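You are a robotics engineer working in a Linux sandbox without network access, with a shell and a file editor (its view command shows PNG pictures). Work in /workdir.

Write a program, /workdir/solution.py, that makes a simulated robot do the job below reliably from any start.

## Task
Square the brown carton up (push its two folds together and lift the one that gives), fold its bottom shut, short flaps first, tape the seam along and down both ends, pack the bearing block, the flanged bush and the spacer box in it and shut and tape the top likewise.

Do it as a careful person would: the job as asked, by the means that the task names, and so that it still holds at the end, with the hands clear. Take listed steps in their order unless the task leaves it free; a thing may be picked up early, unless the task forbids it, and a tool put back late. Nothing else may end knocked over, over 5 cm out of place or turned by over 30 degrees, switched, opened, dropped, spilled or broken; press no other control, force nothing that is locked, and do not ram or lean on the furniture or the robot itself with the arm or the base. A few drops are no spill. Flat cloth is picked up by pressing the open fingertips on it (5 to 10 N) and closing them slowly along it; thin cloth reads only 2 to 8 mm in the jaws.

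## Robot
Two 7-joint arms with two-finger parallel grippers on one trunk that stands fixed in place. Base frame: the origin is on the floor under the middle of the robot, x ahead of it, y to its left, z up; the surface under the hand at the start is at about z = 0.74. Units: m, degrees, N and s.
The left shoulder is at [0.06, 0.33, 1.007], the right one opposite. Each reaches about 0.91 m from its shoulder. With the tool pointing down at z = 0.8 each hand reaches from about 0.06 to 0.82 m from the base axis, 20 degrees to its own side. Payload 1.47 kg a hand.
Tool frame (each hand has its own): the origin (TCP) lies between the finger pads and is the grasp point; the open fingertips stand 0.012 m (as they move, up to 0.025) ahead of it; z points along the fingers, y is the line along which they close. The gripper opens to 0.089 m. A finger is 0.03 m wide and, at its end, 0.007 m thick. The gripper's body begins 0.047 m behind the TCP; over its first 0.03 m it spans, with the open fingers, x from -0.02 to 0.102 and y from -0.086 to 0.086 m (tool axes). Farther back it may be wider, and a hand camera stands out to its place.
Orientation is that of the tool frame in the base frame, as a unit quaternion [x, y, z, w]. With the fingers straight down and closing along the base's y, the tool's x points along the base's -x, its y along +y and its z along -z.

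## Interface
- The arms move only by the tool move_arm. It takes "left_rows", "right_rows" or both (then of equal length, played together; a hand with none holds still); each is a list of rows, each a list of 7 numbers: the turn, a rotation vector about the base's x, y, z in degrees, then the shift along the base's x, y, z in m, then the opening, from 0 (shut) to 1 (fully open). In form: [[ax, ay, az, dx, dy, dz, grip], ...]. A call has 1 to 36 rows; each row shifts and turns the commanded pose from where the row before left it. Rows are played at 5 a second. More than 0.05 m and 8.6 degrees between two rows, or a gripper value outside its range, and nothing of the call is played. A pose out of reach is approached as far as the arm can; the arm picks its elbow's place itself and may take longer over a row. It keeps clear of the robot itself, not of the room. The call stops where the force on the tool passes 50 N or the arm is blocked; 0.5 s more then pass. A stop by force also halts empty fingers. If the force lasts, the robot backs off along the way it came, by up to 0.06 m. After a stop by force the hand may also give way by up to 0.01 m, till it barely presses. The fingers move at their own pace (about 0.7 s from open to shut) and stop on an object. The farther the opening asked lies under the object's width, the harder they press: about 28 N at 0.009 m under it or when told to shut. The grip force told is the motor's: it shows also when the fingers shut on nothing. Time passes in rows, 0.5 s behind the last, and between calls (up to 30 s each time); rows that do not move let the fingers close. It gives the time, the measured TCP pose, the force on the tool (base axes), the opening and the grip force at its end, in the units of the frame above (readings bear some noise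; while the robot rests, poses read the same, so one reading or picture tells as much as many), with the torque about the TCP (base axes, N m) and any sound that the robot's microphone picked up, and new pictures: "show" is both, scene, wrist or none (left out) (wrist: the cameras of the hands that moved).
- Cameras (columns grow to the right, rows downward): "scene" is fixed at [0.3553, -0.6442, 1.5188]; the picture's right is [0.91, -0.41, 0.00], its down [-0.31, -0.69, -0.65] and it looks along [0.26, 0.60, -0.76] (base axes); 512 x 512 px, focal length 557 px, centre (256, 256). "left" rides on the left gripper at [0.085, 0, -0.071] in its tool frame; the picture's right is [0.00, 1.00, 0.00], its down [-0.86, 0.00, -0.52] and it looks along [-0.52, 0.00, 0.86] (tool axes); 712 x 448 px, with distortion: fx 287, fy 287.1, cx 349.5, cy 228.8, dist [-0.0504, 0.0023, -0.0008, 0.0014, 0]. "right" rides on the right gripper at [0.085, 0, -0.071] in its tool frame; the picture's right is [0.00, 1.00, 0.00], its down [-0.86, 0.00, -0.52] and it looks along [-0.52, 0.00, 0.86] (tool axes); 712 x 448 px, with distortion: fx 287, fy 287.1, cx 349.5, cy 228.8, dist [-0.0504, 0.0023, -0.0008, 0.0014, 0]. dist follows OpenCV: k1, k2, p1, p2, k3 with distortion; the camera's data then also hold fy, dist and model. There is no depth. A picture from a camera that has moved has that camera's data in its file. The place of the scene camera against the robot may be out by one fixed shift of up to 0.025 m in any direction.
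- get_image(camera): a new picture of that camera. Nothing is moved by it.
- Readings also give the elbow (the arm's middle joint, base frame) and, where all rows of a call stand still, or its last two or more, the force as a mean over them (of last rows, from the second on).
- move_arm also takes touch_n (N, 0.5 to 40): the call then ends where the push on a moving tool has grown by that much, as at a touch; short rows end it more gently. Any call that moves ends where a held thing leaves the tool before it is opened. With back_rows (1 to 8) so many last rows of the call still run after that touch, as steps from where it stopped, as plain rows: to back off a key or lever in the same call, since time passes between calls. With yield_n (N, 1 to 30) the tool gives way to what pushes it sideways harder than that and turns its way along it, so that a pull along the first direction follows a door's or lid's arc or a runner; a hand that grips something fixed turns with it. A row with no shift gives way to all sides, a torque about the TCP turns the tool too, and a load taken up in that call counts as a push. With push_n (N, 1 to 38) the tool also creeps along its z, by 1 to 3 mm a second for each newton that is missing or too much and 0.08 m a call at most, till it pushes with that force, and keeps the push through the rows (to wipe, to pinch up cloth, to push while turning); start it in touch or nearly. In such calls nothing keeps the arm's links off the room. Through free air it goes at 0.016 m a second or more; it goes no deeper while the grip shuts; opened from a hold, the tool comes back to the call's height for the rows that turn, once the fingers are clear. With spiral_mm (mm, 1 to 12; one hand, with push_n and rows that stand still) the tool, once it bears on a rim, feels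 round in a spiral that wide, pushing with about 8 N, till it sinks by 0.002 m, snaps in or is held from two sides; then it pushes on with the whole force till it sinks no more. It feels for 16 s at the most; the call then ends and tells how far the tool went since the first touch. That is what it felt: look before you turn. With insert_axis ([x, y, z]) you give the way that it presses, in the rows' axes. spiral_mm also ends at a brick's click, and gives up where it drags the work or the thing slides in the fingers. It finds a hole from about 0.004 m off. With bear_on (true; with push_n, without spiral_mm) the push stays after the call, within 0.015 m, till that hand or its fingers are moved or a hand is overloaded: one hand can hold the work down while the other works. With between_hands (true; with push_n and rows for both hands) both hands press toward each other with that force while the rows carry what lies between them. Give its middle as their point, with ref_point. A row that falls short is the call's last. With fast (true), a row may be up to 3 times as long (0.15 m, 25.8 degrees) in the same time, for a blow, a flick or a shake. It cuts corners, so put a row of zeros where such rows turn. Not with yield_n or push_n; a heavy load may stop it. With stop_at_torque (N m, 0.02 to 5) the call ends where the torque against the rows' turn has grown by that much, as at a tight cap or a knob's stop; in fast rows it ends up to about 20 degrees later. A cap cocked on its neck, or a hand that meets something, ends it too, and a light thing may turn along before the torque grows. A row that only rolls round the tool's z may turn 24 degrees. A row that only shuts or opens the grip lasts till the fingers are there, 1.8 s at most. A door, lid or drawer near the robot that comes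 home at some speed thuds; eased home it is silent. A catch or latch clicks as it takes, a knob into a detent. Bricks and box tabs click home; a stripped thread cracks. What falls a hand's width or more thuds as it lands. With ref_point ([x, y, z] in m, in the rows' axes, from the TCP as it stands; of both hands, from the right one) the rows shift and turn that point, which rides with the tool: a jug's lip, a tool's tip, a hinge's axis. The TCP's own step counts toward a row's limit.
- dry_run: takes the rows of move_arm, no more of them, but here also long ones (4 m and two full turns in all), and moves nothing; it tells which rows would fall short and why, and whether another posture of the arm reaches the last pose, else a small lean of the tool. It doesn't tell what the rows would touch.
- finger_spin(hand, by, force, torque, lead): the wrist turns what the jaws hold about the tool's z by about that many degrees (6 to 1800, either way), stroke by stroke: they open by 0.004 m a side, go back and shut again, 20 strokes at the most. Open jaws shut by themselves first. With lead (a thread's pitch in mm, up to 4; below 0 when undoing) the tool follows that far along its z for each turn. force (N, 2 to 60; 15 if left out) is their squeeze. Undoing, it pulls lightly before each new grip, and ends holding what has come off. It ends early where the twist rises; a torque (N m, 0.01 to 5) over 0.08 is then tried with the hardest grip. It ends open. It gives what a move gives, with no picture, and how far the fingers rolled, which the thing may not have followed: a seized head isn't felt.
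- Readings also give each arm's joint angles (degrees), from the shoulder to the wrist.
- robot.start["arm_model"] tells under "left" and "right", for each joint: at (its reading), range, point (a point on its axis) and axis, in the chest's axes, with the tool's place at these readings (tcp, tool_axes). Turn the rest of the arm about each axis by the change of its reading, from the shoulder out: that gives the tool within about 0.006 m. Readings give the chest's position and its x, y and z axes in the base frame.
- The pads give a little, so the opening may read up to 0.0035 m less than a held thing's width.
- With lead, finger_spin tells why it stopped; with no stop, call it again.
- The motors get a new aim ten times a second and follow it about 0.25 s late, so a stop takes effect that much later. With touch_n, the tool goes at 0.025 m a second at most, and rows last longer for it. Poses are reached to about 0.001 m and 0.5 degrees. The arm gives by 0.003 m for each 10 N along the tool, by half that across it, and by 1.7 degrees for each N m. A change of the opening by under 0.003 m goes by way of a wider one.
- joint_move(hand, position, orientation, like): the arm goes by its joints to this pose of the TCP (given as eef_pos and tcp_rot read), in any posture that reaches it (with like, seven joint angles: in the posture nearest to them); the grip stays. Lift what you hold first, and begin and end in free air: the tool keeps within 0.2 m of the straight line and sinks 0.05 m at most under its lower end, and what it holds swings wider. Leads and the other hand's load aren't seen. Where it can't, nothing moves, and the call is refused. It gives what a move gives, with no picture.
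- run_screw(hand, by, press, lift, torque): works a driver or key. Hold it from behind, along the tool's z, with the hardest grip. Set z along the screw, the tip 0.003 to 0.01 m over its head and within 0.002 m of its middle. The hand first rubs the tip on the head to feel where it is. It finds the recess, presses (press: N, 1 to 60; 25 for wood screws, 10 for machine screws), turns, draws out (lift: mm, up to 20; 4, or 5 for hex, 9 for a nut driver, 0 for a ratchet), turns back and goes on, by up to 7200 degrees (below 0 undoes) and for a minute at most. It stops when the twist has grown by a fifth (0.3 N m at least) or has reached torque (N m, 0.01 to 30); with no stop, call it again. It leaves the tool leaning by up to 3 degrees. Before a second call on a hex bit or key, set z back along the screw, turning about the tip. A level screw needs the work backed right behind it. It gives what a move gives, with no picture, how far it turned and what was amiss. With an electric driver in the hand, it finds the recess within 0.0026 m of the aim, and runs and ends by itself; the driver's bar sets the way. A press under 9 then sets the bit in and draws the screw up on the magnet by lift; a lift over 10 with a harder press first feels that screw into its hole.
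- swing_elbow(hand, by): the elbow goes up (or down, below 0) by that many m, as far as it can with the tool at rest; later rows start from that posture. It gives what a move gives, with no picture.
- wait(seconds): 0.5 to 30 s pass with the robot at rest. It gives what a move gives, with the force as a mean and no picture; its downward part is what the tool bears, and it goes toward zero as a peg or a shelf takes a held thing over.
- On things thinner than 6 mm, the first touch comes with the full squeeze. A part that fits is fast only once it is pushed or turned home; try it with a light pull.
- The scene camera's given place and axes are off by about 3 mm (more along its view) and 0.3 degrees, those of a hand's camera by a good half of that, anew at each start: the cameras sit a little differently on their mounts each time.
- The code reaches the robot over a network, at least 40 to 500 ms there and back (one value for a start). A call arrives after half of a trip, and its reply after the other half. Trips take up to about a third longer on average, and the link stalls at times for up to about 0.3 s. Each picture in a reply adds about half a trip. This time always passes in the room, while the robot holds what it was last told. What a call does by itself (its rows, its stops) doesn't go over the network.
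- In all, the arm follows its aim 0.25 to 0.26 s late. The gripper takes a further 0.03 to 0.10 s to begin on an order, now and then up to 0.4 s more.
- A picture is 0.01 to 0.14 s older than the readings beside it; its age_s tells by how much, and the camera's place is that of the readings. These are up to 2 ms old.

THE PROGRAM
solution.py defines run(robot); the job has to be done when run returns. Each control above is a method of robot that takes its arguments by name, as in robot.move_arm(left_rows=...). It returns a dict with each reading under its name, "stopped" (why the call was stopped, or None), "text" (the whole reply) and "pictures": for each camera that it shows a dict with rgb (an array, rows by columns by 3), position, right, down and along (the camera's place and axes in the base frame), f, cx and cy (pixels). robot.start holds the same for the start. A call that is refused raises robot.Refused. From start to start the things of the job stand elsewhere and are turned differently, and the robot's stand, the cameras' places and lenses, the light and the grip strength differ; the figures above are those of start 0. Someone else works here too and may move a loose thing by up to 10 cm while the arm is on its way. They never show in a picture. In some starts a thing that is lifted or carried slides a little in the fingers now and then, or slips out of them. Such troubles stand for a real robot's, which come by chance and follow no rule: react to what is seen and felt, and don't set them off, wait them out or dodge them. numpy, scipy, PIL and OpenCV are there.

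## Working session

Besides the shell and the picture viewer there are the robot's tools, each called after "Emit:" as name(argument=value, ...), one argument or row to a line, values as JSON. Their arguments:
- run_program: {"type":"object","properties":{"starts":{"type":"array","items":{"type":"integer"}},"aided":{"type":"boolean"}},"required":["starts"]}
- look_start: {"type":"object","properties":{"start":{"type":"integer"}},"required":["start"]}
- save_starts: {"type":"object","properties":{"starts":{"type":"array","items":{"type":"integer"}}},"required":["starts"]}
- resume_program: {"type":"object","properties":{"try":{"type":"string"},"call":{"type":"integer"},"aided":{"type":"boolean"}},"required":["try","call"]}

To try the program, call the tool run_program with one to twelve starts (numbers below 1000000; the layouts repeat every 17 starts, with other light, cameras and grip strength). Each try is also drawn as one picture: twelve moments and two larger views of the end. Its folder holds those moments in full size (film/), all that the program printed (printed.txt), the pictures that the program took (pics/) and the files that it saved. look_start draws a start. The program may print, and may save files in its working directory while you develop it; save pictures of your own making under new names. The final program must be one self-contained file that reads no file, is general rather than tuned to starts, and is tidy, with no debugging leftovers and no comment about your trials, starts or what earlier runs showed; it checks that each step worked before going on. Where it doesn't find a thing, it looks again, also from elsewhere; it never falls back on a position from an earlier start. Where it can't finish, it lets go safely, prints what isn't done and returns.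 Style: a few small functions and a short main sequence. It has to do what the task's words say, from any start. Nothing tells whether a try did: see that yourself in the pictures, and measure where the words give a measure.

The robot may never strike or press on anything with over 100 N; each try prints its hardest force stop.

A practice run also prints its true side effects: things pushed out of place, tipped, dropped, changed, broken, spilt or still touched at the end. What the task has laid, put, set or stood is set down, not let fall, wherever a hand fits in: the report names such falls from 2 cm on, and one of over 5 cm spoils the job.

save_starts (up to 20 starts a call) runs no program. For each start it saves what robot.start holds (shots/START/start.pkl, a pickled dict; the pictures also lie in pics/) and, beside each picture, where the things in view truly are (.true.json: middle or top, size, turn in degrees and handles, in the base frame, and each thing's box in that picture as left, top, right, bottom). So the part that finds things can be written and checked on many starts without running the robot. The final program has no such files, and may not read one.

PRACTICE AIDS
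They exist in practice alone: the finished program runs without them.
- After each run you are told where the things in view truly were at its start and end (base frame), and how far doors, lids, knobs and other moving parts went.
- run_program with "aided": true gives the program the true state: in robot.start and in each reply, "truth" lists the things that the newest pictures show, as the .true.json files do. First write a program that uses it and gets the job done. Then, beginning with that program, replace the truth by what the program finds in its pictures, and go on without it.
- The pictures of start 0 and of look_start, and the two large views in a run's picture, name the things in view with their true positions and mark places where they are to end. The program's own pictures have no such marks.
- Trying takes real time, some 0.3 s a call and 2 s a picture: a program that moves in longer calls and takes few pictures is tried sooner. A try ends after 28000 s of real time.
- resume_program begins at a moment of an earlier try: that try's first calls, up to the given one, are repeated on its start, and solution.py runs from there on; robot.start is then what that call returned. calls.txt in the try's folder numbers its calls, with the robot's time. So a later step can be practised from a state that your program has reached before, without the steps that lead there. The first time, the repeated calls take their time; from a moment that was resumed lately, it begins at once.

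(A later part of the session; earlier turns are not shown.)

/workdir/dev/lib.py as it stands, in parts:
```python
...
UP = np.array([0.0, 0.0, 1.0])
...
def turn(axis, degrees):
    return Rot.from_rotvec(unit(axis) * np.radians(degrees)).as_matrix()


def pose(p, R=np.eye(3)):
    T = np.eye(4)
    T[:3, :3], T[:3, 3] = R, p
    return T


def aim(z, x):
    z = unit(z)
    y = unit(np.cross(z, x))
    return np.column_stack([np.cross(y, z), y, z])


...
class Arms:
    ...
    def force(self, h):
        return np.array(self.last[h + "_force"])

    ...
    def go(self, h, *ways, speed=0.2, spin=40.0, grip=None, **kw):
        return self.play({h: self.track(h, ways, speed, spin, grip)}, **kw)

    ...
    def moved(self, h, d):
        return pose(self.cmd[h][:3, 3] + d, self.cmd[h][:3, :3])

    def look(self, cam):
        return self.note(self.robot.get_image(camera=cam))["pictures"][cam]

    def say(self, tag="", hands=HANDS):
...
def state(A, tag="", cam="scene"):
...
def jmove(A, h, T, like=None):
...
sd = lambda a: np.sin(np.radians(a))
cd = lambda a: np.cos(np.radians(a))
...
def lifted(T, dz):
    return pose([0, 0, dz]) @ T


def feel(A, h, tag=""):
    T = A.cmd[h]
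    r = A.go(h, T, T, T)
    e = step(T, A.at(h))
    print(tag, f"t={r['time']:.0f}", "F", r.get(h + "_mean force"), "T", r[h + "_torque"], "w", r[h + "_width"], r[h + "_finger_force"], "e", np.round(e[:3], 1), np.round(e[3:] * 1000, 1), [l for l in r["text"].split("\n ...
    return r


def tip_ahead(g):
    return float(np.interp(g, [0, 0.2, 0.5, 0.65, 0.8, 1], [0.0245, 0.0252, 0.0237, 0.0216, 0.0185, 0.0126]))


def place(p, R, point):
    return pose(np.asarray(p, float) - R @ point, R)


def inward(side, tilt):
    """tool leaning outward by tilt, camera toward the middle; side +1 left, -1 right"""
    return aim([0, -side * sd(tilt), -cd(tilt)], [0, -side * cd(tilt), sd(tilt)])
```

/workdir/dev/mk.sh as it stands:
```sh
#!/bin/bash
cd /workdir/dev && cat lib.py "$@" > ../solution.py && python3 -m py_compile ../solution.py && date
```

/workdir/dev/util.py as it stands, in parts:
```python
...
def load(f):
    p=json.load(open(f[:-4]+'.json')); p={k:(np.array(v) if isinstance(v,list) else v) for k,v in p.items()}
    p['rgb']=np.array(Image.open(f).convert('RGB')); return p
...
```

```bash
cd /workdir; cat dev/e6.py; echo ------; cat dev/e7.py; echo -----; cat dev/kin.py; echo ----; cat dev/util.py; cat dev/mont.py
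```

```text
def run(robot):
    A = Arms(robot)
    c = A.truth["brown carton"]
    C = pose([c["centre"][0], c["centre"][1], 0.74], turn(UP, c["yaw"] + 90))
    # drag to the work place
    W = pose([0.56, -0.01, 0.74])
    jmove(A, "left", W @ pose([0, 0.2, 0.2], inward(1, 10)))
    jmove(A, "right", C @ pose([0, -0.075, 0.15], down(180)))
    print(A.last["left_joint angles"], A.last["right_joint angles"])
    A.go("right", C @ pose([0, -0.075, 0.03], down(180)))
    A.go("right", C @ pose([0, -0.075, 0.021], down(180)), speed=0.02); feel(A, "right")
    A.go("right", W @ pose([0, -0.085, 0.021], down(180)), speed=0.05); feel(A, "right")
    A.go("right", W @ pose([0, -0.075, 0.1], down(180))); state(A, "dragged", "right")
    b = A.truth["bearing block"]
    B = pose(np.add(b["centre"], [0, 0, 0.015]), down(b["yaw"] + 180))
    A.go("left", lifted(B, 0.06), B, grip=0.7); A.jaws("left", 0); A.go("left", lifted(B, 0.01), pose([0.5, 0.36, B[2, 3] + 0.01], B[:3, :3]), pose([0.5, 0.36, B[2, 3]], B[:3, :3]))
    A.jaws("left", 0.7); A.go("left", A.moved("left", [0, 0, 0.08]))
    g = 0.6
    E = np.array([0.015, 0, tip_ahead(g)])
    L = lambda y, z, f: W @ place([0, y, z], inward(1, f), E)
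    R = lambda y, z, f: W @ place([0, y, z], inward(-1, f), E)
    A.both([L(0.1, 0.05, 6)], [R(-0.275, 0.05, 16)], gl=g, gr=g)
    A.both([L(0.1, 0.008, 6)], [R(-0.275, 0.013, 16)]); A.say()
    A.both([L(0.1, 0.002, 6)], [R(-0.275, 0.008, 16)], speed=0.02); A.say()
    A.go("right", R(-0.245, 0.008, 16), speed=0.03); A.say(); state(A, "touch", "left")
    for y, z in ((-0.24, 0.014), (-0.235, 0.018), (-0.23, 0.02), (-0.225, 0.02), (-0.22, 0.02), (-0.21, 0.02)):
        A.go("right", R(y, z, 16), speed=0.02); A.say(); state(A, f"push {y}", "left")
        if A.truth["brown carton left wall"]["now"] > 4:
            break
    def at(th):
        f = np.interp(th, [20, 50, 110], [6, 18, 66])
        h = 0.03 * sd(f) + np.interp(th, [20, 40, 110], [-0.001, 0.001, 0.004])
        y = 0.1 + (0.0035 * np.tan(np.radians(th / 2)) - max(0, h - 0.007) / np.tan(np.radians(th)))
        r = 0.148
        return L(y, h, f), R(-0.1 - r * cd(th) + 0.002, 0.0035 + r * sd(th), np.interp(th, [10, 90], [16, 0]))
    def sweep(a, b):
        P = [at(t) for t in np.linspace(a, b, int(abs(b - a) / 3) + 2)]
        A.play({"left": [(p[0], g) for p in P], "right": [(p[1], g) for p in P]})
    A.go("right", at(15)[1], speed=0.05); state(A, "15", "right")
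    for a, b in ((15, 45), (45, 75), (75, 90), (90, 107), (107, 90)):
        sweep(a, b); state(A, f"sweep {b}", "right"); print(A.last["left_joint angles"], A.last["right_joint angles"])
    A.both([A.moved("left", [0, 0.03, 0.02])], [A.moved("right", [0, -0.03, 0.02])], speed=0.03); state(A, "released")
------

def run(robot):
    A = Arms(robot)
    A.grip = dict(left=0.6, right=0.6)
    A.go("right", A.moved("right", [0, -0.006, -0.003])); feel(A, "right")
    A.go("left", A.moved("left", [0, 0.05, 0.05]), grip=0); state(A, "held", "left")
    f = A.truth["brown carton left bottom flap"]; print(f)
    P = np.array(f["pivot"])
    E = np.array([0, 0, 0.0245])
    def at(a, r=0.055, off=0.0):
        yaw = np.interp(a, [0, 90, 170], [-20, 0, 35])
        R = turn(UP, yaw) @ aim([1, 0, -0.1], [0, 1, 0])
        n = np.array([-sd(a), cd(a), 0])
        p = P + r * np.array([-cd(a), -sd(a), 0]) + n * (0.002 + off + 0.015 * abs(n @ R[:, 0]))
        return place(p, R, E)
    A.go("left", pose([-0.05, 0.05, 0.05]) @ at(0, off=0.02), at(0, off=0.02)); A.say(); print(A.last["left_joint angles"])
    lo = 0
    for top in (40, 90, 90, 120, 140, 160, 172):
        r = A.go("left", *[at(a) for a in np.arange(lo, top + 0.1, 4)], at(top), touch_n=6); feel(A, "left"); state(A, f"at {top}", "left")
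        if r["stopped"]:
            top = A.truth["brown carton left bottom flap"]["now"]
        lo = top * 0.3
        A.go("left", *[at(a) for a in np.arange(top, lo, -4)]); state(A, f"back", "left")
        if r["stopped"]:
            break
    A.go("left", A.moved("left", [-0.08, 0, 0.02])); A.look("left")
    A.go("right", A.moved("right", [0, -0.015, 0.012]), speed=0.01); state(A, "released", "left"); A.look("scene")
-----
import numpy as np, pickle
from scipy.spatial.transform import Rotation as Rot
from lib import *
def rodr(a,t):
    K=np.array([[0,-a[2],a[1]],[a[2],0,-a[0]],[-a[1],a[0],0]])
    return np.eye(3)+np.sin(t)*K+(1-np.cos(t))*K@K
class Kin:
    def __init__(s,m,chest=(0,0,1.007)):
        s.q0=np.radians(m['at']); s.lim=np.radians(m['range']); s.P=np.array(m['point'])+chest; s.A=np.array([unit(a) for a in m['axis']])
        s.T=pose(np.array(m['tcp'])+chest,np.array(m['tool_axes']).T)
    def fk(s,q):
        R=np.eye(3);t=np.zeros(3);P=[];A=[]
        for i in range(7):
            p=R@s.P[i]+t;a=R@s.A[i];P.append(p);A.append(a)
            Q=rodr(a,q[i]-s.q0[i]);R=Q@R;t=Q@(t-p)+p
        return pose(t,R)@s.T,np.array(P),np.array(A)
S=pickle.load(open('/workdir/shots/0/start.pkl','rb'))
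K={h:Kin(S['arm_model'][h]) for h in HANDS}

def ik(h,T,q,iters=60,centre=0.0):
    k=K[h]; q=np.array(q,float); mid=k.lim.mean(1); half=(k.lim[:,1]-k.lim[:,0])/2
    for i in range(iters):
        F,P,A=k.fk(q); d=step(F,T); e=np.r_[np.radians(d[:3])*0.3,d[3:]]
        J=np.r_[A.T*0.3,np.cross(A,F[:3,3]-P).T]
        Jp=J.T@np.linalg.inv(J@J.T+1e-4*np.eye(6))
        dq=Jp@e
        if centre and i<iters-8: dq+=(np.eye(7)-Jp@J)@(-centre*((q-mid)/half)**5)
        m=np.abs(dq).max()
        if m>0.4: dq*=0.4/m
        q=np.clip(q+dq,k.lim[:,0],k.lim[:,1])
        if not centre and np.linalg.norm(e)<1e-5: break
    return q,np.linalg.norm(e)
def sols(h,T,n=30,seed=0):
    rng=np.random.default_rng(seed); k=K[h]; out=[]
    for _ in range(n):
        q,e=ik(h,T,rng.uniform(k.lim[:,0],k.lim[:,1])*0.7,80,0.3)
        if e<1e-3 and not any(np.abs(q-o).max()<0.5 for o in out): out.append(q)
    return out
def margin(h,q): return np.degrees(np.minimum(q-K[h].lim[:,0],K[h].lim[:,1]-q)).min()
def show(h,T,tag='',n=30,top=3):
    ss=sorted(sols(h,T,n),key=lambda q:-margin(h,q))
    print(tag,h,len(ss))
    for q in ss[:top]:
        F,P,A=K[h].fk(q); print('   ',np.round(np.degrees(q)).astype(int).tolist(),'m',round(margin(h,q)),'elbow',P[3].round(2),'wrist',P[5].round(2))
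----
from lib import *
from PIL import Image
def load(f):
    p=json.load(open(f[:-4]+'.json')); p={k:(np.array(v) if isinstance(v,list) else v) for k,v in p.items()}
    p['rgb']=np.array(Image.open(f).convert('RGB')); return p
def rectify(pic,F,xr,yr,res):
    """picture of the plane z=0 of frame F; x to the right, y up"""
    X,Y=np.meshgrid(np.arange(xr[0],xr[1],res),np.arange(yr[1],yr[0],-res))
    P=np.stack([X,Y,0*X],-1)@F[:3,:3].T+F[:3,3]
    uv=project(pic,P).astype(np.float32)
    return cv2.remap(pic['rgb'],uv[...,0],uv[...,1],cv2.INTER_CUBIC)
def grid(im,xr,yr,res,stp=0.01):
    im=im.copy()
    for x in np.arange(np.ceil(xr[0]/stp-1e-6),xr[1]/stp)*stp:
        for y in np.arange(np.ceil(yr[0]/stp-1e-6),yr[1]/stp)*stp:
            cv2.circle(im,(int(round((x-xr[0])/res)),int(round((yr[1]-y)/res))),1,(0,255,255),-1)
            cv2.putText(im,f'{y*1000:.0f}',(0,int((yr[1]-y)/res)+3),0,0.3,(0,255,0))
        cv2.putText(im,f'{x*1000:.0f}',(int((x-xr[0])/res)-8,10),0,0.3,(0,255,0))
    return im
def save(im,f='/workdir/v/a.png'): Image.fromarray(im).save(f)
#!/usr/bin/env python3
"""mont.py cols width files... -> v/a.png"""
import sys,os
from PIL import Image, ImageDraw
nc=int(sys.argv[1]); w=int(sys.argv[2]); fs=sys.argv[3:]
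ims=[]
for f in fs:
    crop=None
    if '@' in f: f,c=f.split('@'); crop=tuple(int(x) for x in c.split(','))
    im=Image.open(f).convert('RGB')
    if crop: im=im.crop(crop)
    ims.append((im,f))
h=int(w*min(im.height/im.width for im,_ in ims))
nr=(len(ims)+nc-1)//nc
M=Image.new('RGB',(w*nc,h*nr))
for k,(im,f) in enumerate(ims):
    s=min(w/im.width,h/im.height)
    im=im.resize((int(im.width*s),int(im.height*s)),Image.LANCZOS)
    d=ImageDraw.Draw(im); p=f.split('/'); d.text((3,3),(p[-3][4:]+' ' if len(p)>2 else '')+p[-1][:-4],fill=(0,255,255))
    M.paste(im,((k%nc)*w,(k//nc)*h))
M.save('/workdir/v/a.png')
```

View /workdir/runs/014_start5/film.png

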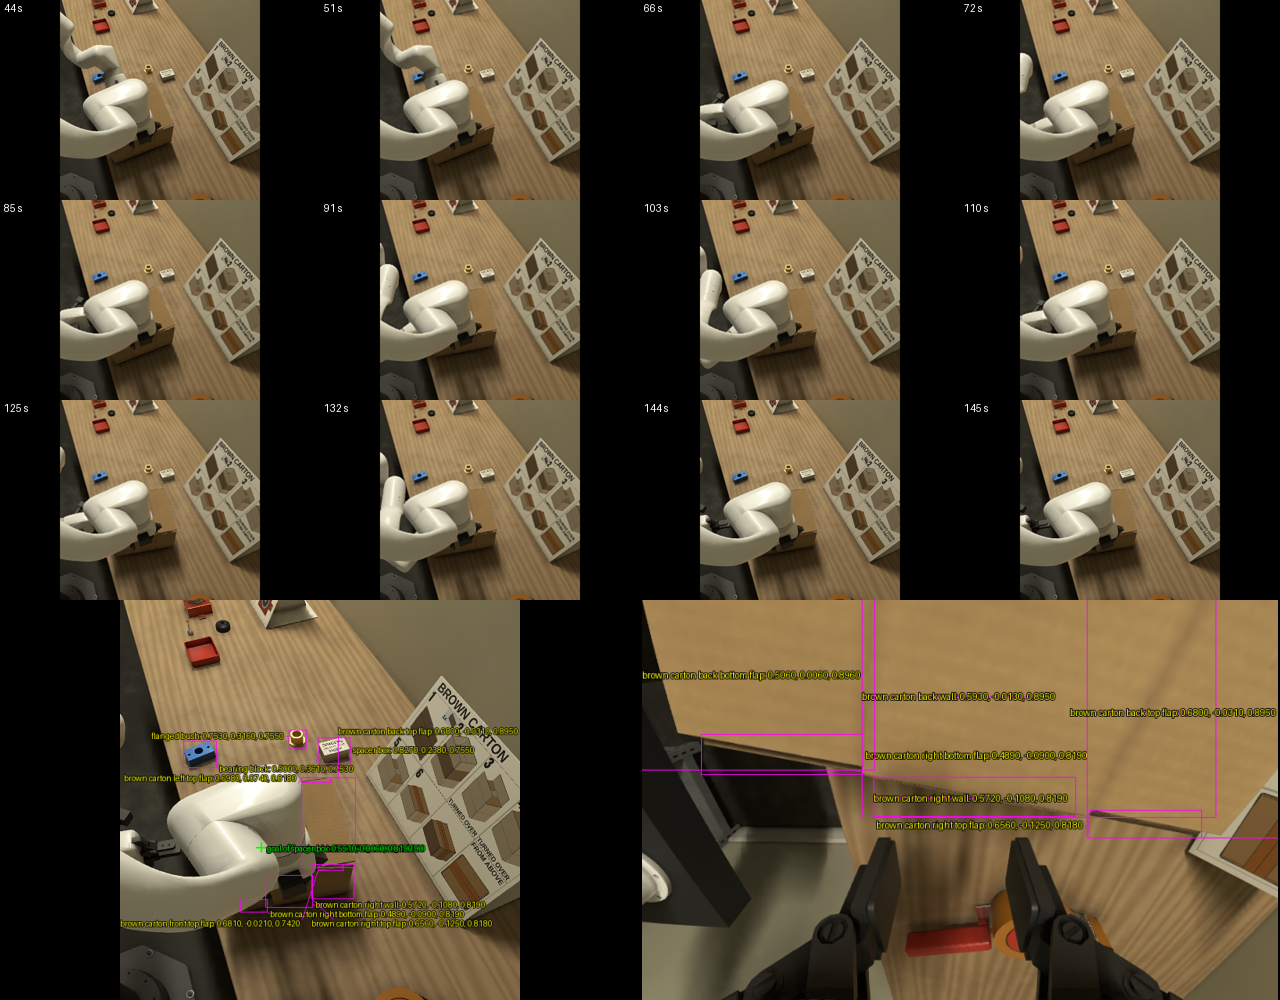

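```bash
cd /workdir; cat runs/014_start5/printed.txt | cut -c1-330; ls runs/014_start5/pics | tail -20; cat runs/014_start5/calls.txt | tail -40 | cut -c1-150
```

```text
 t=51 F [1.45, -0.92, 5.72] T [0.08, 0.0, 0.03] w 0.0536 1.1 e [ 0.2 -0.2 -0. ] [-0.2 -0.1  2.6] []
## held t=52 walls L/R/B 88.7 88.7 91.3 | bot LRFB 0.0 -0.0 ? 0.0 | top 0.0 -0.0 0.1 0.0 | ? | F [0.2, -0.8, -0.1] [0.8, -0.7, 5.0]
{'name': 'brown carton left bottom flap', 'centre': [0.486, 0.091, 0.819], 'handles': [[0.456, 0.09, 0.843]], 'moves': 'turns', 'axis': [0.0, -0.02, 1.0], 'pivot': [0.524, 0.091, 0.819], 'now': 0.0, 'shut_open': [90.0, 0.0], 't': 52.1}
 t=58.7 | l p=[0.4451 0.1341 0.8211] e=[-1.  -1.3 -0.3] ea=0.6 F=[0.4, 0.6, 0.8] w=0.0 | r p=[ 0.5605 -0.1276  0.9153] e=[-0.6 -0.1  2.6] ea=0.2 F=[0.4, -0.9, 5.7] w=0.0533
[135.6, -45.3, -126.6, 165.3, 165.9, 89.7, -127.8]
 t=64 F [-1.16, 3.5, 0.17] T [0.02, 0.03, 0.05] w 0.0 22.0 e [ 0.2 -0.5  0.1] [ 1.1  1.4 -1.1] []
## at 40 t=64 walls L/R/B 88.8 88.8 91.2 | bot LRFB 38.9 -0.0 0.1 0.0 | top 0.0 -0.0 0.1 0.0 | [0.569, -0.01, 0.742] yaw -89.0 tilt 0 | F [-0.7, 3.0, -0.9] [0.8, -2.2, 6.7]
## back t=66 walls L/R/B 89.1 89.1 90.9 | bot LRFB 18.3 -0.0 0.1 0.0 | top 0.0 -0.0 0.1 0.0 | [0.569, -0.01, 0.742] yaw -89.0 tilt 0 | F [-0.1, 0.4, -0.3] [0.3, -1.4, 5.7]
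 t=72 F [-2.33, 1.18, 0.02] T [0.0, -0.04, -0.02] w 0.0 20.8 e [ 0.1 -0.3 -0.3] [ 0.4 -0.5 -0.3] []
## at 90 t=72 walls L/R/B 88.6 88.6 91.4 | bot LRFB 88.6 -0.0 0.1 0.0 | top 0.0 -0.0 0.1 0.0 | [0.572, -0.01, 0.742] yaw -90.0 tilt 0 | F [-1.1, 1.3, -0.8] [1.9, -1.1, 5.3]
## back t=76 walls L/R/B 88.8 88.8 91.2 | bot LRFB 46.7 -0.0 0.1 0.0 | top 0.0 -0.0 0.1 0.0 | [0.572, -0.01, 0.742] yaw -90.0 tilt 0 | F [-0.9, -0.4, -0.1] [1.1, -1.1, 6.0]
 t=81 F [-1.61, 0.98, -0.45] T [0.01, 0.01, -0.01] w 0.0 20.6 e [ 0.1 -0.2 -0. ] [-0.9 -0.8 -0.2] []
## at 90 t=81 walls L/R/B 88.6 88.6 91.4 | bot LRFB 87.0 -0.0 0.1 0.0 | top 0.0 -0.0 0.1 0.0 | [0.573, -0.01, 0.742] yaw -91.0 tilt 0 | F [-1.4, 1.4, -1.7] [1.2, -0.5, 5.6]
## back t=85 walls L/R/B 88.7 88.7 91.3 | bot LRFB 48.5 -0.0 0.1 0.0 | top 0.0 -0.0 0.1 0.0 | [0.573, -0.009, 0.742] yaw -91.0 tilt 0 | F [0.1, 0.1, 0.9] [1.3, -1.2, 5.1]
 t=92 F [-0.62, -0.09, 0.09] T [0.0, -0.03, -0.01] w 0.0 20.2 e [ 0.1 -0.4 -0.1] [-0.3 -1.5 -0.1] []
## at 120 t=92 walls L/R/B 87.4 87.4 92.6 | bot LRFB 88.5 -0.0 0.1 0.0 | top 0.0 -0.0 0.1 0.0 | [0.593, -0.004, 0.742] yaw -101.0 tilt 0 | F [-1.0, 0.3, -0.5] [1.2, 0.1, 4.4]
## back t=97 walls L/R/B 87.2 87.2 92.8 | bot LRFB 52.9 -0.0 0.1 0.0 | top 0.0 -0.0 0.1 0.0 | [0.594, -0.004, 0.742] yaw -102.0 tilt 0 | F [0.0, -0.3, -0.4] [0.3, -1.7, 6.2]
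 t=104 F [-0.02, 0.02, -0.12] T [-0.03, -0.01, -0.01] w 0.0 20.1 e [ 0.1 -0.5 -0.2] [ 0.8 -1.   0.7] []
## at 140 t=104 walls L/R/B 87.2 87.2 92.8 | bot LRFB 52.5 -0.0 0.1 0.0 | top 0.0 -0.0 0.1 0.0 | [0.594, -0.003, 0.742] yaw -102.0 tilt 0 | F [-0.3, 0.9, 0.0] [0.2, -0.8, 6.0]
## back t=110 walls L/R/B 87.1 87.1 92.9 | bot LRFB 52.5 -0.0 0.1 0.0 | top 0.0 -0.0 0.1 0.0 | [0.594, -0.003, 0.742] yaw -102.0 tilt 0 | F [-0.8, 0.7, -0.5] [0.3, -1.3, 4.5]
 t=118 F [0.11, -0.02, -0.22] T [0.01, -0.04, 0.02] w 0.0 20.4 e [ 0.3 -0.3 -0.1] [ 0.3 -1.   0.7] []
## at 160 t=118 walls L/R/B 87.1 87.1 92.9 | bot LRFB 52.7 -0.0 0.1 0.0 | top 0.0 -0.0 0.0 0.0 | [0.594, -0.003, 0.742] yaw -102.0 tilt 0 | F [0.1, -0.4, 0.1] [0.0, -1.6, 5.6]
## back t=125 walls L/R/B 87.1 87.1 92.9 | bot LRFB 52.7 -0.0 0.1 0.0 | top 0.0 -0.0 0.0 0.0 | [0.594, -0.003, 0.742] yaw -102.0 tilt 0 | F [-0.5, -0.2, -0.4] [0.9, -1.0, 5.1]
 t=133 F [0.13, -0.28, 0.1] T [0.02, 0.01, -0.01] w 0.0 20.1 e [ 0.4 -0.2  0.1] [ 0.8 -1.6  0.2] []
## at 172 t=133 walls L/R/B 87.0 87.0 93.0 | bot LRFB 52.4 -0.0 0.1 0.0 | top 0.0 -0.0 0.0 0.0 | [0.594, -0.003, 0.742] yaw -102.0 tilt 0 | F [-0.5, -0.4, -0.8] [0.3, -0.3, 5.8]
## back t=140 walls L/R/B 87.0 87.0 93.0 | bot LRFB 52.4 -0.0 0.1 0.0 | top 0.0 -0.0 0.0 0.0 | [0.594, -0.003, 0.742] yaw -102.0 tilt 0 | F [-0.3, -0.7, 0.3] [0.5, -1.3, 5.2]
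## released t=144 walls L/R/B 86.1 86.1 93.9 | bot LRFB 52.4 -0.0 -0.9 0.0 | top ? -0.0 0.5 0.0 | [0.594, -0.003, 0.742] yaw -102.0 tilt 0 | F [-0.3, -0.2, 1.0] [-0.6, -0.3, -1.0]
079_left.json
079_left.png
083_left.json
083_left.png
086_left.json
086_left.png
090_left.json
090_left.png
093_left.json
093_left.png
097_left.json
097_left.png
100_left.json
100_left.png
102_left.json
102_left.png
104_left.json
104_left.png
105_scene.json
105_scene.png
42 62.3 s move_arm
43 63.5 s move_arm
44 63.6 s get_image
45 65.7 s move_arm
46 65.8 s get_image
47 70.6 s move_arm
48 71.8 s move_arm
49 71.9 s get_image
50 75.7 s move_arm
51 75.8 s get_image
52 79.9 s move_arm
53 81.1 s move_arm
54 81.2 s get_image
55 85.0 s move_arm
56 85.1 s get_image
57 90.7 s move_arm
58 91.9 s move_arm
59 92.0 s get_image
60 96.9 s move_arm
61 97.0 s get_image
62 103.2 s move_arm
63 104.4 s move_arm
64 104.5 s get_image
65 110.1 s move_arm
66 110.2 s get_image
67 117.1 s move_arm
68 118.3 s move_arm
69 118.4 s get_image
70 124.7 s move_arm
71 124.7 s get_image
72 132.0 s move_arm
73 133.2 s move_arm
74 133.3 s get_image
75 140.1 s move_arm
76 140.2 s get_image
77 141.5 s move_arm
78 141.6 s get_image
79 144.2 s move_arm
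80 144.3 s get_image
81 144.4 s get_image
```

```bash
cd /workdir; ls v; ls runs/00[2-9]*/pics runs/01[01]*/pics | grep png | wc -l; for d in runs/*; do echo $d $(ls $d/pics | grep -c png); done; python3 - <<'E'
import json
t=json.load(open('/workdir/shots/5/pics/000_right.true.json'))
print(type(t))
for x in (t['things'] if isinstance(t,dict) else t): print(x)
E
```

```text
a.png
all_left.png
all_right.png
all_scene.png
80
runs/002_start5 10
runs/003_start0 11
runs/004_start0 6
runs/005_start0 12
runs/006_start0 12
runs/007_start5 7
runs/008_start5 11
runs/009_start5 3
runs/010_start5 4
runs/011_start5 4
runs/012_start5 15
runs/013_start5 10
runs/014_start5 18
<class 'dict'>
{'name': 'brown carton', 'centre': [0.63, 0.005, 0.742], 'size': [0.2, 0.101, 0.004], 'yaw': -90.0, 'tilt': 0, 'foot_top_z': [0.74, 0.743]}
{'name': 'bearing block', 'centre': [0.682, 0.145, 0.753], 'size': [0.07, 0.04, 0.026], 'yaw': 7.0, 'tilt': 0, 'foot_top_z': [0.74, 0.766], 'box': [486, 242, 529, 294]}
{'name': 'brown carton inside', 'top': [0.585, 0.005, 0.818], 'size': [0.188, 0.138], 'yaw': -90.0}
{'name': 'flanged bush', 'centre': [0.753, 0.316, 0.755], 'size': [0.046, 0.046, 0.03], 'yaw': 25.0, 'tilt': 0, 'foot_top_z': [0.74, 0.77], 'box': [576, 286, 614, 318]}
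{'name': 'spacer box', 'centre': [0.827, 0.238, 0.755], 'size': [0.07, 0.045, 0.03], 'yaw': -4.0, 'tilt': 0, 'foot_top_z': [0.74, 0.77], 'box': [517, 313, 560, 355]}
{'name': 'brown carton back bottom flap', 'centre': [0.541, -0.145, 0.751], 'handles': [[0.511, -0.177, 0.751]], 'moves': 'turns', 'axis': [0.0, -1.0, 0.0], 'pivot': [0.579, -0.145, 0.751], 'now': 0.0, 'shut_open': [90.0, 0.0], 'box': [207, 142, 380, 205]}
{'name': 'brown carton right bottom flap', 'centre': [0.545, -0.17, 0.744], 'handles': [[0.515, -0.146, 0.744]], 'moves': 'turns', 'axis': [0.0, 1.0, -0.03], 'pivot': [0.583, -0.17, 0.744], 'now': -0.0, 'shut_open': [90.0, 0.0]}
{'name': 'brown carton front bottom flap', 'centre': [0.541, 0.005, 0.742], 'handles': [[0.511, 0.038, 0.742]], 'moves': 'turns', 'axis': [0.0, 1.0, 0.0], 'pivot': [0.579, 0.005, 0.742], 'now': 0.0, 'shut_open': [90.0, 0.0], 'box': [340, 141, 509, 201]}
{'name': 'brown carton left bottom flap', 'centre': [0.545, 0.03, 0.748], 'handles': [[0.515, 0.006, 0.749]], 'moves': 'turns', 'axis': [0.0, -1.0, 0.03], 'pivot': [0.583, 0.03, 0.748], 'now': 0.0, 'shut_open': [90.0, 0.0], 'box': [381, 144, 510, 208]}
{'name': 'brown carton back wall', 'centre': [0.63, -0.145, 0.751], 'moves': 'turns', 'axis': [-1.0, 0.0, 0.0], 'pivot': [0.63, -0.245, 0.749], 'now': 178.0, 'shut_open': [90.0, 0.0], 'box': [220, 203, 380, 269]}
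{'name': 'brown carton right wall', 'centre': [0.63, -0.17, 0.744], 'moves': 'turns', 'axis': [-1.0, 0.0, 0.0], 'pivot': [0.63, -0.095, 0.743], 'now': 2.0, 'shut_open': [90.0, 0.0]}
{'name': 'brown carton left wall', 'centre': [0.63, 0.03, 0.748], 'moves': 'turns', 'axis': [-1.0, 0.0, 0.0], 'pivot': [0.63, -0.045, 0.749], 'now': 2.0, 'shut_open': [90.0, 0.0], 'box': [376, 204, 495, 266]}
{'name': 'brown carton back top flap', 'centre': [0.719, -0.145, 0.751], 'handles': [[0.749, -0.145, 0.751]], 'moves': 'turns', 'axis': [0.0, 1.0, 0.0], 'pivot': [0.681, -0.145, 0.751], 'now': 0.0, 'shut_open': [90.0, 0.0], 'box': [239, 268, 373, 306]}
{'name': 'brown carton front top flap', 'centre': [0.719, 0.005, 0.742], 'handles': [[0.749, 0.005, 0.742]], 'moves': 'turns', 'axis': [0.0, -1.0, 0.0], 'pivot': [0.681, 0.005, 0.742], 'now': 0.0, 'shut_open': [90.0, 0.0], 'box': [371, 266, 377, 302]}
{'name': 'brown carton left top flap', 'centre': [0.715, 0.03, 0.748], 'handles': [[0.745, 0.03, 0.748]], 'moves': 'turns', 'axis': [0.0, 1.0, -0.03], 'pivot': [0.677, 0.03, 0.748], 'now': 0.0, 'shut_open': [90.0, 0.0], 'box': [375, 264, 476, 304]}
{'name': 'red tape gun', 'centre': [0.634, -0.406, 0.769], 'size': [0.307, 0.125, 0.058], 'yaw': 10.0, 'tilt': 0, 'foot_top_z': [0.74, 0.798], 'handles': [[0.545, -0.439, 0.769]], 'box': [5, 129, 178, 343]}
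```

```bash
cd /workdir; ls runs/002_start5/pics | grep png; python3 dev/mont.py 3 600 runs/002_start5/pics/*.png
```

```text
000_left.png
000_right.png
000_scene.png
001_right.png
002_right.png
005_right.png
008_left.png
008_scene.png
010_left.png
012_left.png
```

View /workdir/v/a.png

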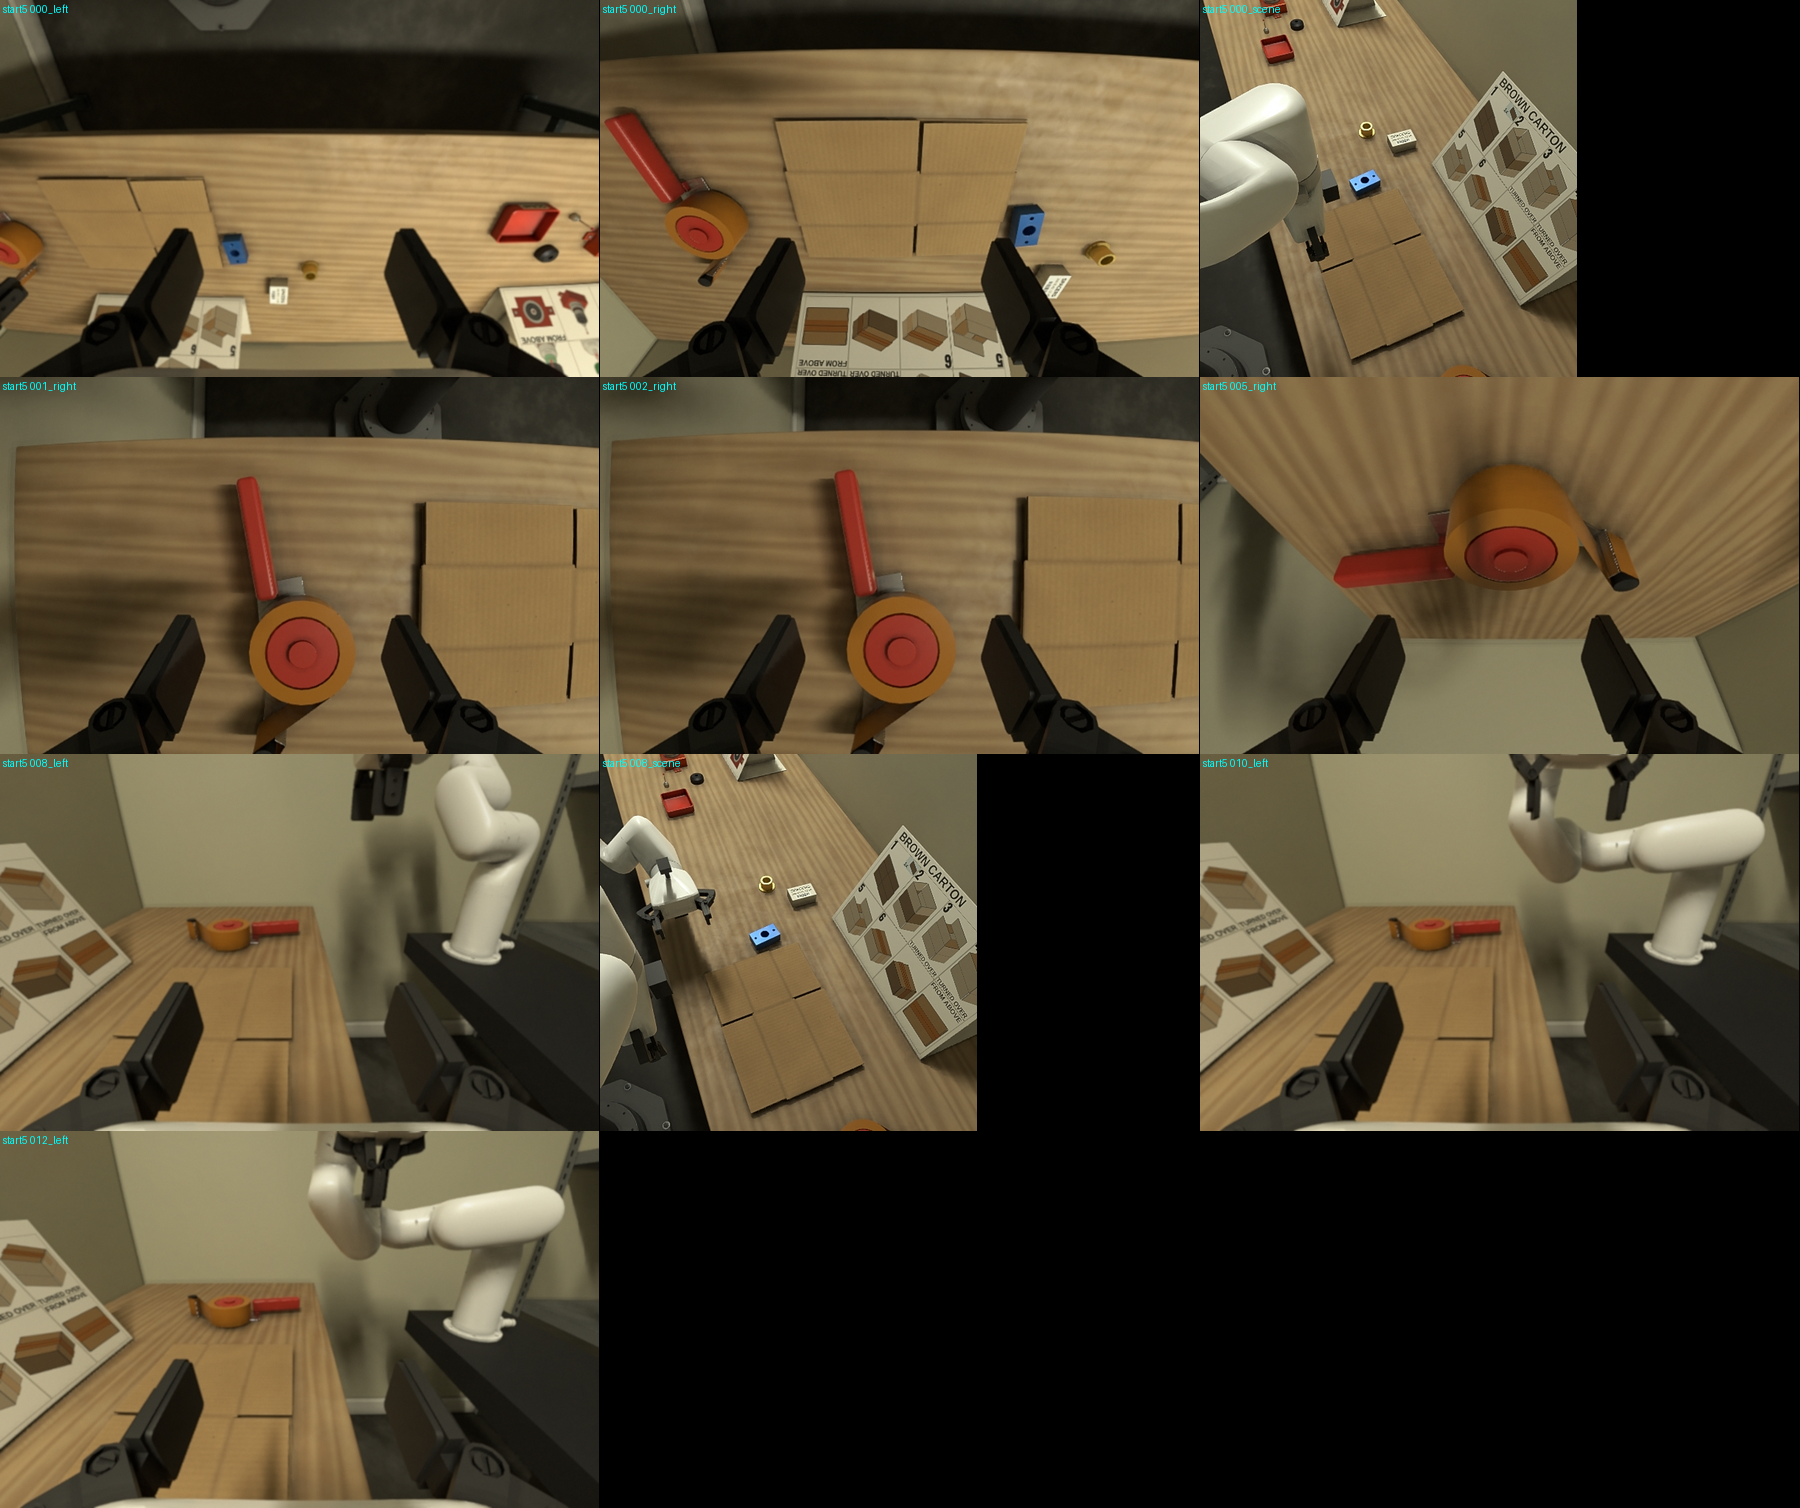

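```bash
cd /workdir; ls runs/007_start5/pics runs/008_start5/pics runs/009_start5/pics runs/010_start5/pics runs/011_start5/pics| grep png; python3 dev/mont.py 3 600 $(ls runs/007_start5/pics/*.png runs/008_start5/pics/*.png | grep -v 000_)
```

```text
000_left.png
000_right.png
000_scene.png
002_right.png
003_right.png
004_right.png
006_right.png
000_left.png
000_right.png
000_scene.png
005_right.png
010_right.png
016_right.png
023_left.png
024_scene.png
030_left.png
040_left.png
041_scene.png
049_scene.png
057_left.png
058_scene.png
072_left.png
082_left.png
092_left.png
093_scene.png
078_left.png
090_left.png
102_left.png
103_scene.png
```

View /workdir/v/a.png

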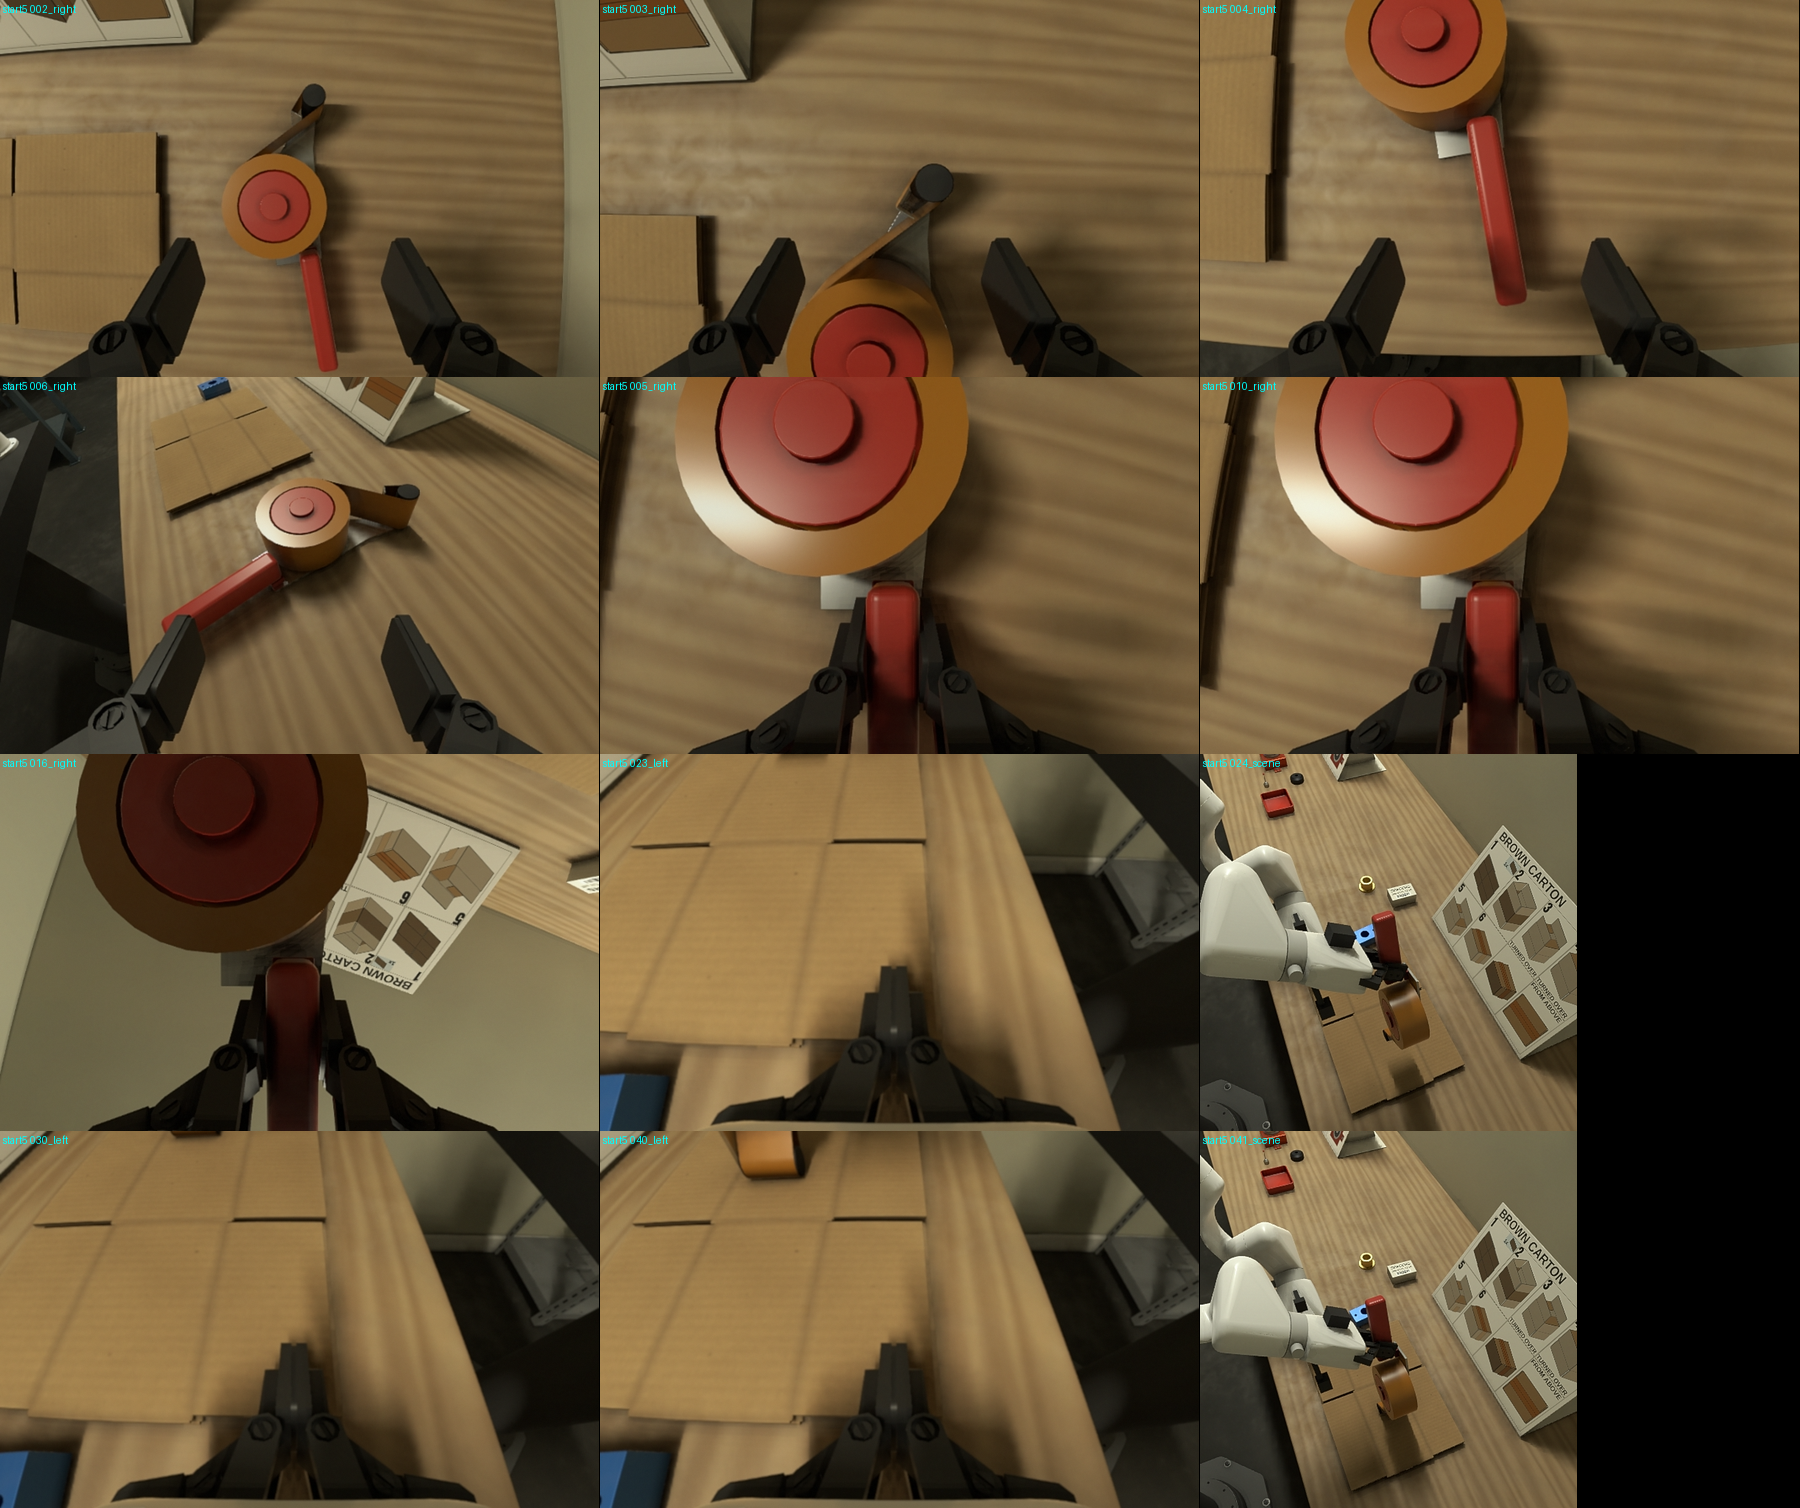

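```bash
cd /workdir/dev; cat >> lib.py <<'E'


SIDE = {"left": 1, "right": -1}
X, Y = np.array([1.0, 0, 0]), np.array([0, 1.0, 0])


def touch(p, n, R, g):
    """fingertips, centred on p, just touching the plane through p with outward normal n"""
    n = np.asarray(n, float)
    out = 0.015 * abs(n @ R[:, 0]) + (0.0445 * g + 0.0043) * abs(n @ R[:, 1])
    return place(np.asarray(p, float) + n * out, R, [0, 0, tip_ahead(g)])


def on_flap(a, R, r=0.05, g=0.0, off=0.0, x=0.0):
    """in the hinge frame: z along the unfolded flap, y outward"""
    n = np.array([0, cd(a), sd(a)])
    return touch(np.array([x, -r * sd(a), r * cd(a)]) + n * (0.0035 + off), n, R, g)


def box_true(A):
    """walls' box from the truth: origin in its middle; x toward top, y toward left wall, z toward back wall"""
    t = max(x["t"] or 0 for x in A.truth.values())
    loc = {"brown carton": [0, 0, -0.07675], "brown carton back wall": [0, 0, 0.07675], "brown carton left wall": [0, 0.10175, 0], "brown carton right wall": [0, -0.10175, 0]}
    P, Q = [], []
    for n, x in A.truth.items():
        if (x["t"] or 0) < t - 0.5:
            continue
        if n in loc:
            P.append(loc[n]); Q.append(x["centre"])
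        elif n.endswith("flap"):
            w, e = n.split()[2:4]
            s = 1 if e == "top" else -1
            P.append({"left": [s * .047, .1, 0], "right": [s * .047, -.1, 0], "front": [s * .0505, 0, -.075], "back": [s * .0505, 0, .075]}[w]); Q.append(x["pivot"])
    P, Q = np.array(P), np.array(Q)
    R = Rot.align_vectors(Q - Q.mean(0), P - P.mean(0))[0].as_matrix()
    return pose(Q.mean(0) - R @ P.mean(0), R)


def joints(A):
    print("   J", np.round(A.last["left_joint angles"]).astype(int).tolist(), np.round(A.last["right_joint angles"]).astype(int).tolist())
E
cat > e8.py <<'E'

def run(robot):
    A = Arms(robot)
    A.grip = dict(left=0.0, right=0.6)
    L = pose([0.594, -0.003, 0.8185], turn(UP, -12)) @ pose([0, -0.004, 0])
    A.go("left", A.moved("left", [0, 0.2, 0.03]), A.moved("left", [0.05, 0.22, 0.2]))
    top = lambda dz: L @ touch([0, 0.03, 0.0785 + dz], UP, inward(1, 15), 0.7)
    A.go("right", A.moved("right", [0, -0.1, 0.05]), grip=0)
    jmove(A, "left", top(0.06), like=[-10, 0, 0, 100, 0, 90, 90]); joints(A)
    A.go("left", top(0.01), grip=0.7); A.go("left", top(-0.005), speed=0.03); feel(A, "left")
    H = L @ pose([-0.047, -0.1, 0.01], aim([-1, 0, 0], [0, 0, -1]))
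    R = turn(Y, -25) @ inward(1, 55)
    print(H[:3, :3] @ R)
    at = lambda a, off=0: H @ on_flap(a, R, off=off)
    A.go("right", lifted(at(0, 0.04), 0.05), at(0, 0.015)); A.say(); joints(A)
    lo = 0
    for a in (45, 85, 95, 105, 115):
        r = A.go("right", *[at(b) for b in np.arange(lo, a + 0.1, 5)]); feel(A, "right"); state(A, f"at {a}", "right")
        lo = a
        if np.linalg.norm(A.force("right")) > 6:
            break
    A.go("right", *[at(b) for b in np.arange(lo, 30, -5)], at(20, 0.04)); state(A, "back", "right")
    A.go("left", top(0.06)); state(A, "free", "left"); A.look("right"); print(box_true(A))
E
./mk.sh e8.py; grep -n "^\[" ../runs/012_start5/printed.txt
```

```text
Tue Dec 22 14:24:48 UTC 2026
1:[20.9, 9.3, -9.5, 111.1, 13.2, 58.3, -85.2] [48.3, 38.9, -33.3, 81.1, 22.0, 66.5, 11.9]
17:[18.8, 29.0, 1.4, 115.5, 26.3, 32.7, -91.6] [27.9, 14.4, -21.0, 117.4, 18.4, 49.4, -94.6]
19:[-0.4, 31.2, 14.5, 116.3, 54.0, 37.8, -123.5] [34.9, 14.1, -19.0, 110.0, 9.2, 56.1, -78.7]
21:[-9.0, 35.0, 18.3, 115.1, 62.8, 45.5, -135.9] [41.3, 17.1, -20.9, 105.1, 7.2, 59.0, -72.5]
23:[-16.8, 41.6, 20.5, 112.4, 67.6, 56.0, -145.2] [43.0, 21.0, -18.7, 100.4, 8.0, 59.8, -68.8]
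25:[-9.2, 35.0, 18.6, 115.3, 62.9, 45.2, -135.9] [40.3, 17.4, -19.8, 104.7, 7.0, 59.0, -72.5]
```

```bash
cd /workdir/dev; sed -i 's/like=\[-10, 0, 0, 100, 0, 90, 90\]/like=[20, 10, -10, 110, 13, 58, -85]/' e8.py; ./mk.sh e8.py
```

```text
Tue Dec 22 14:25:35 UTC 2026
```

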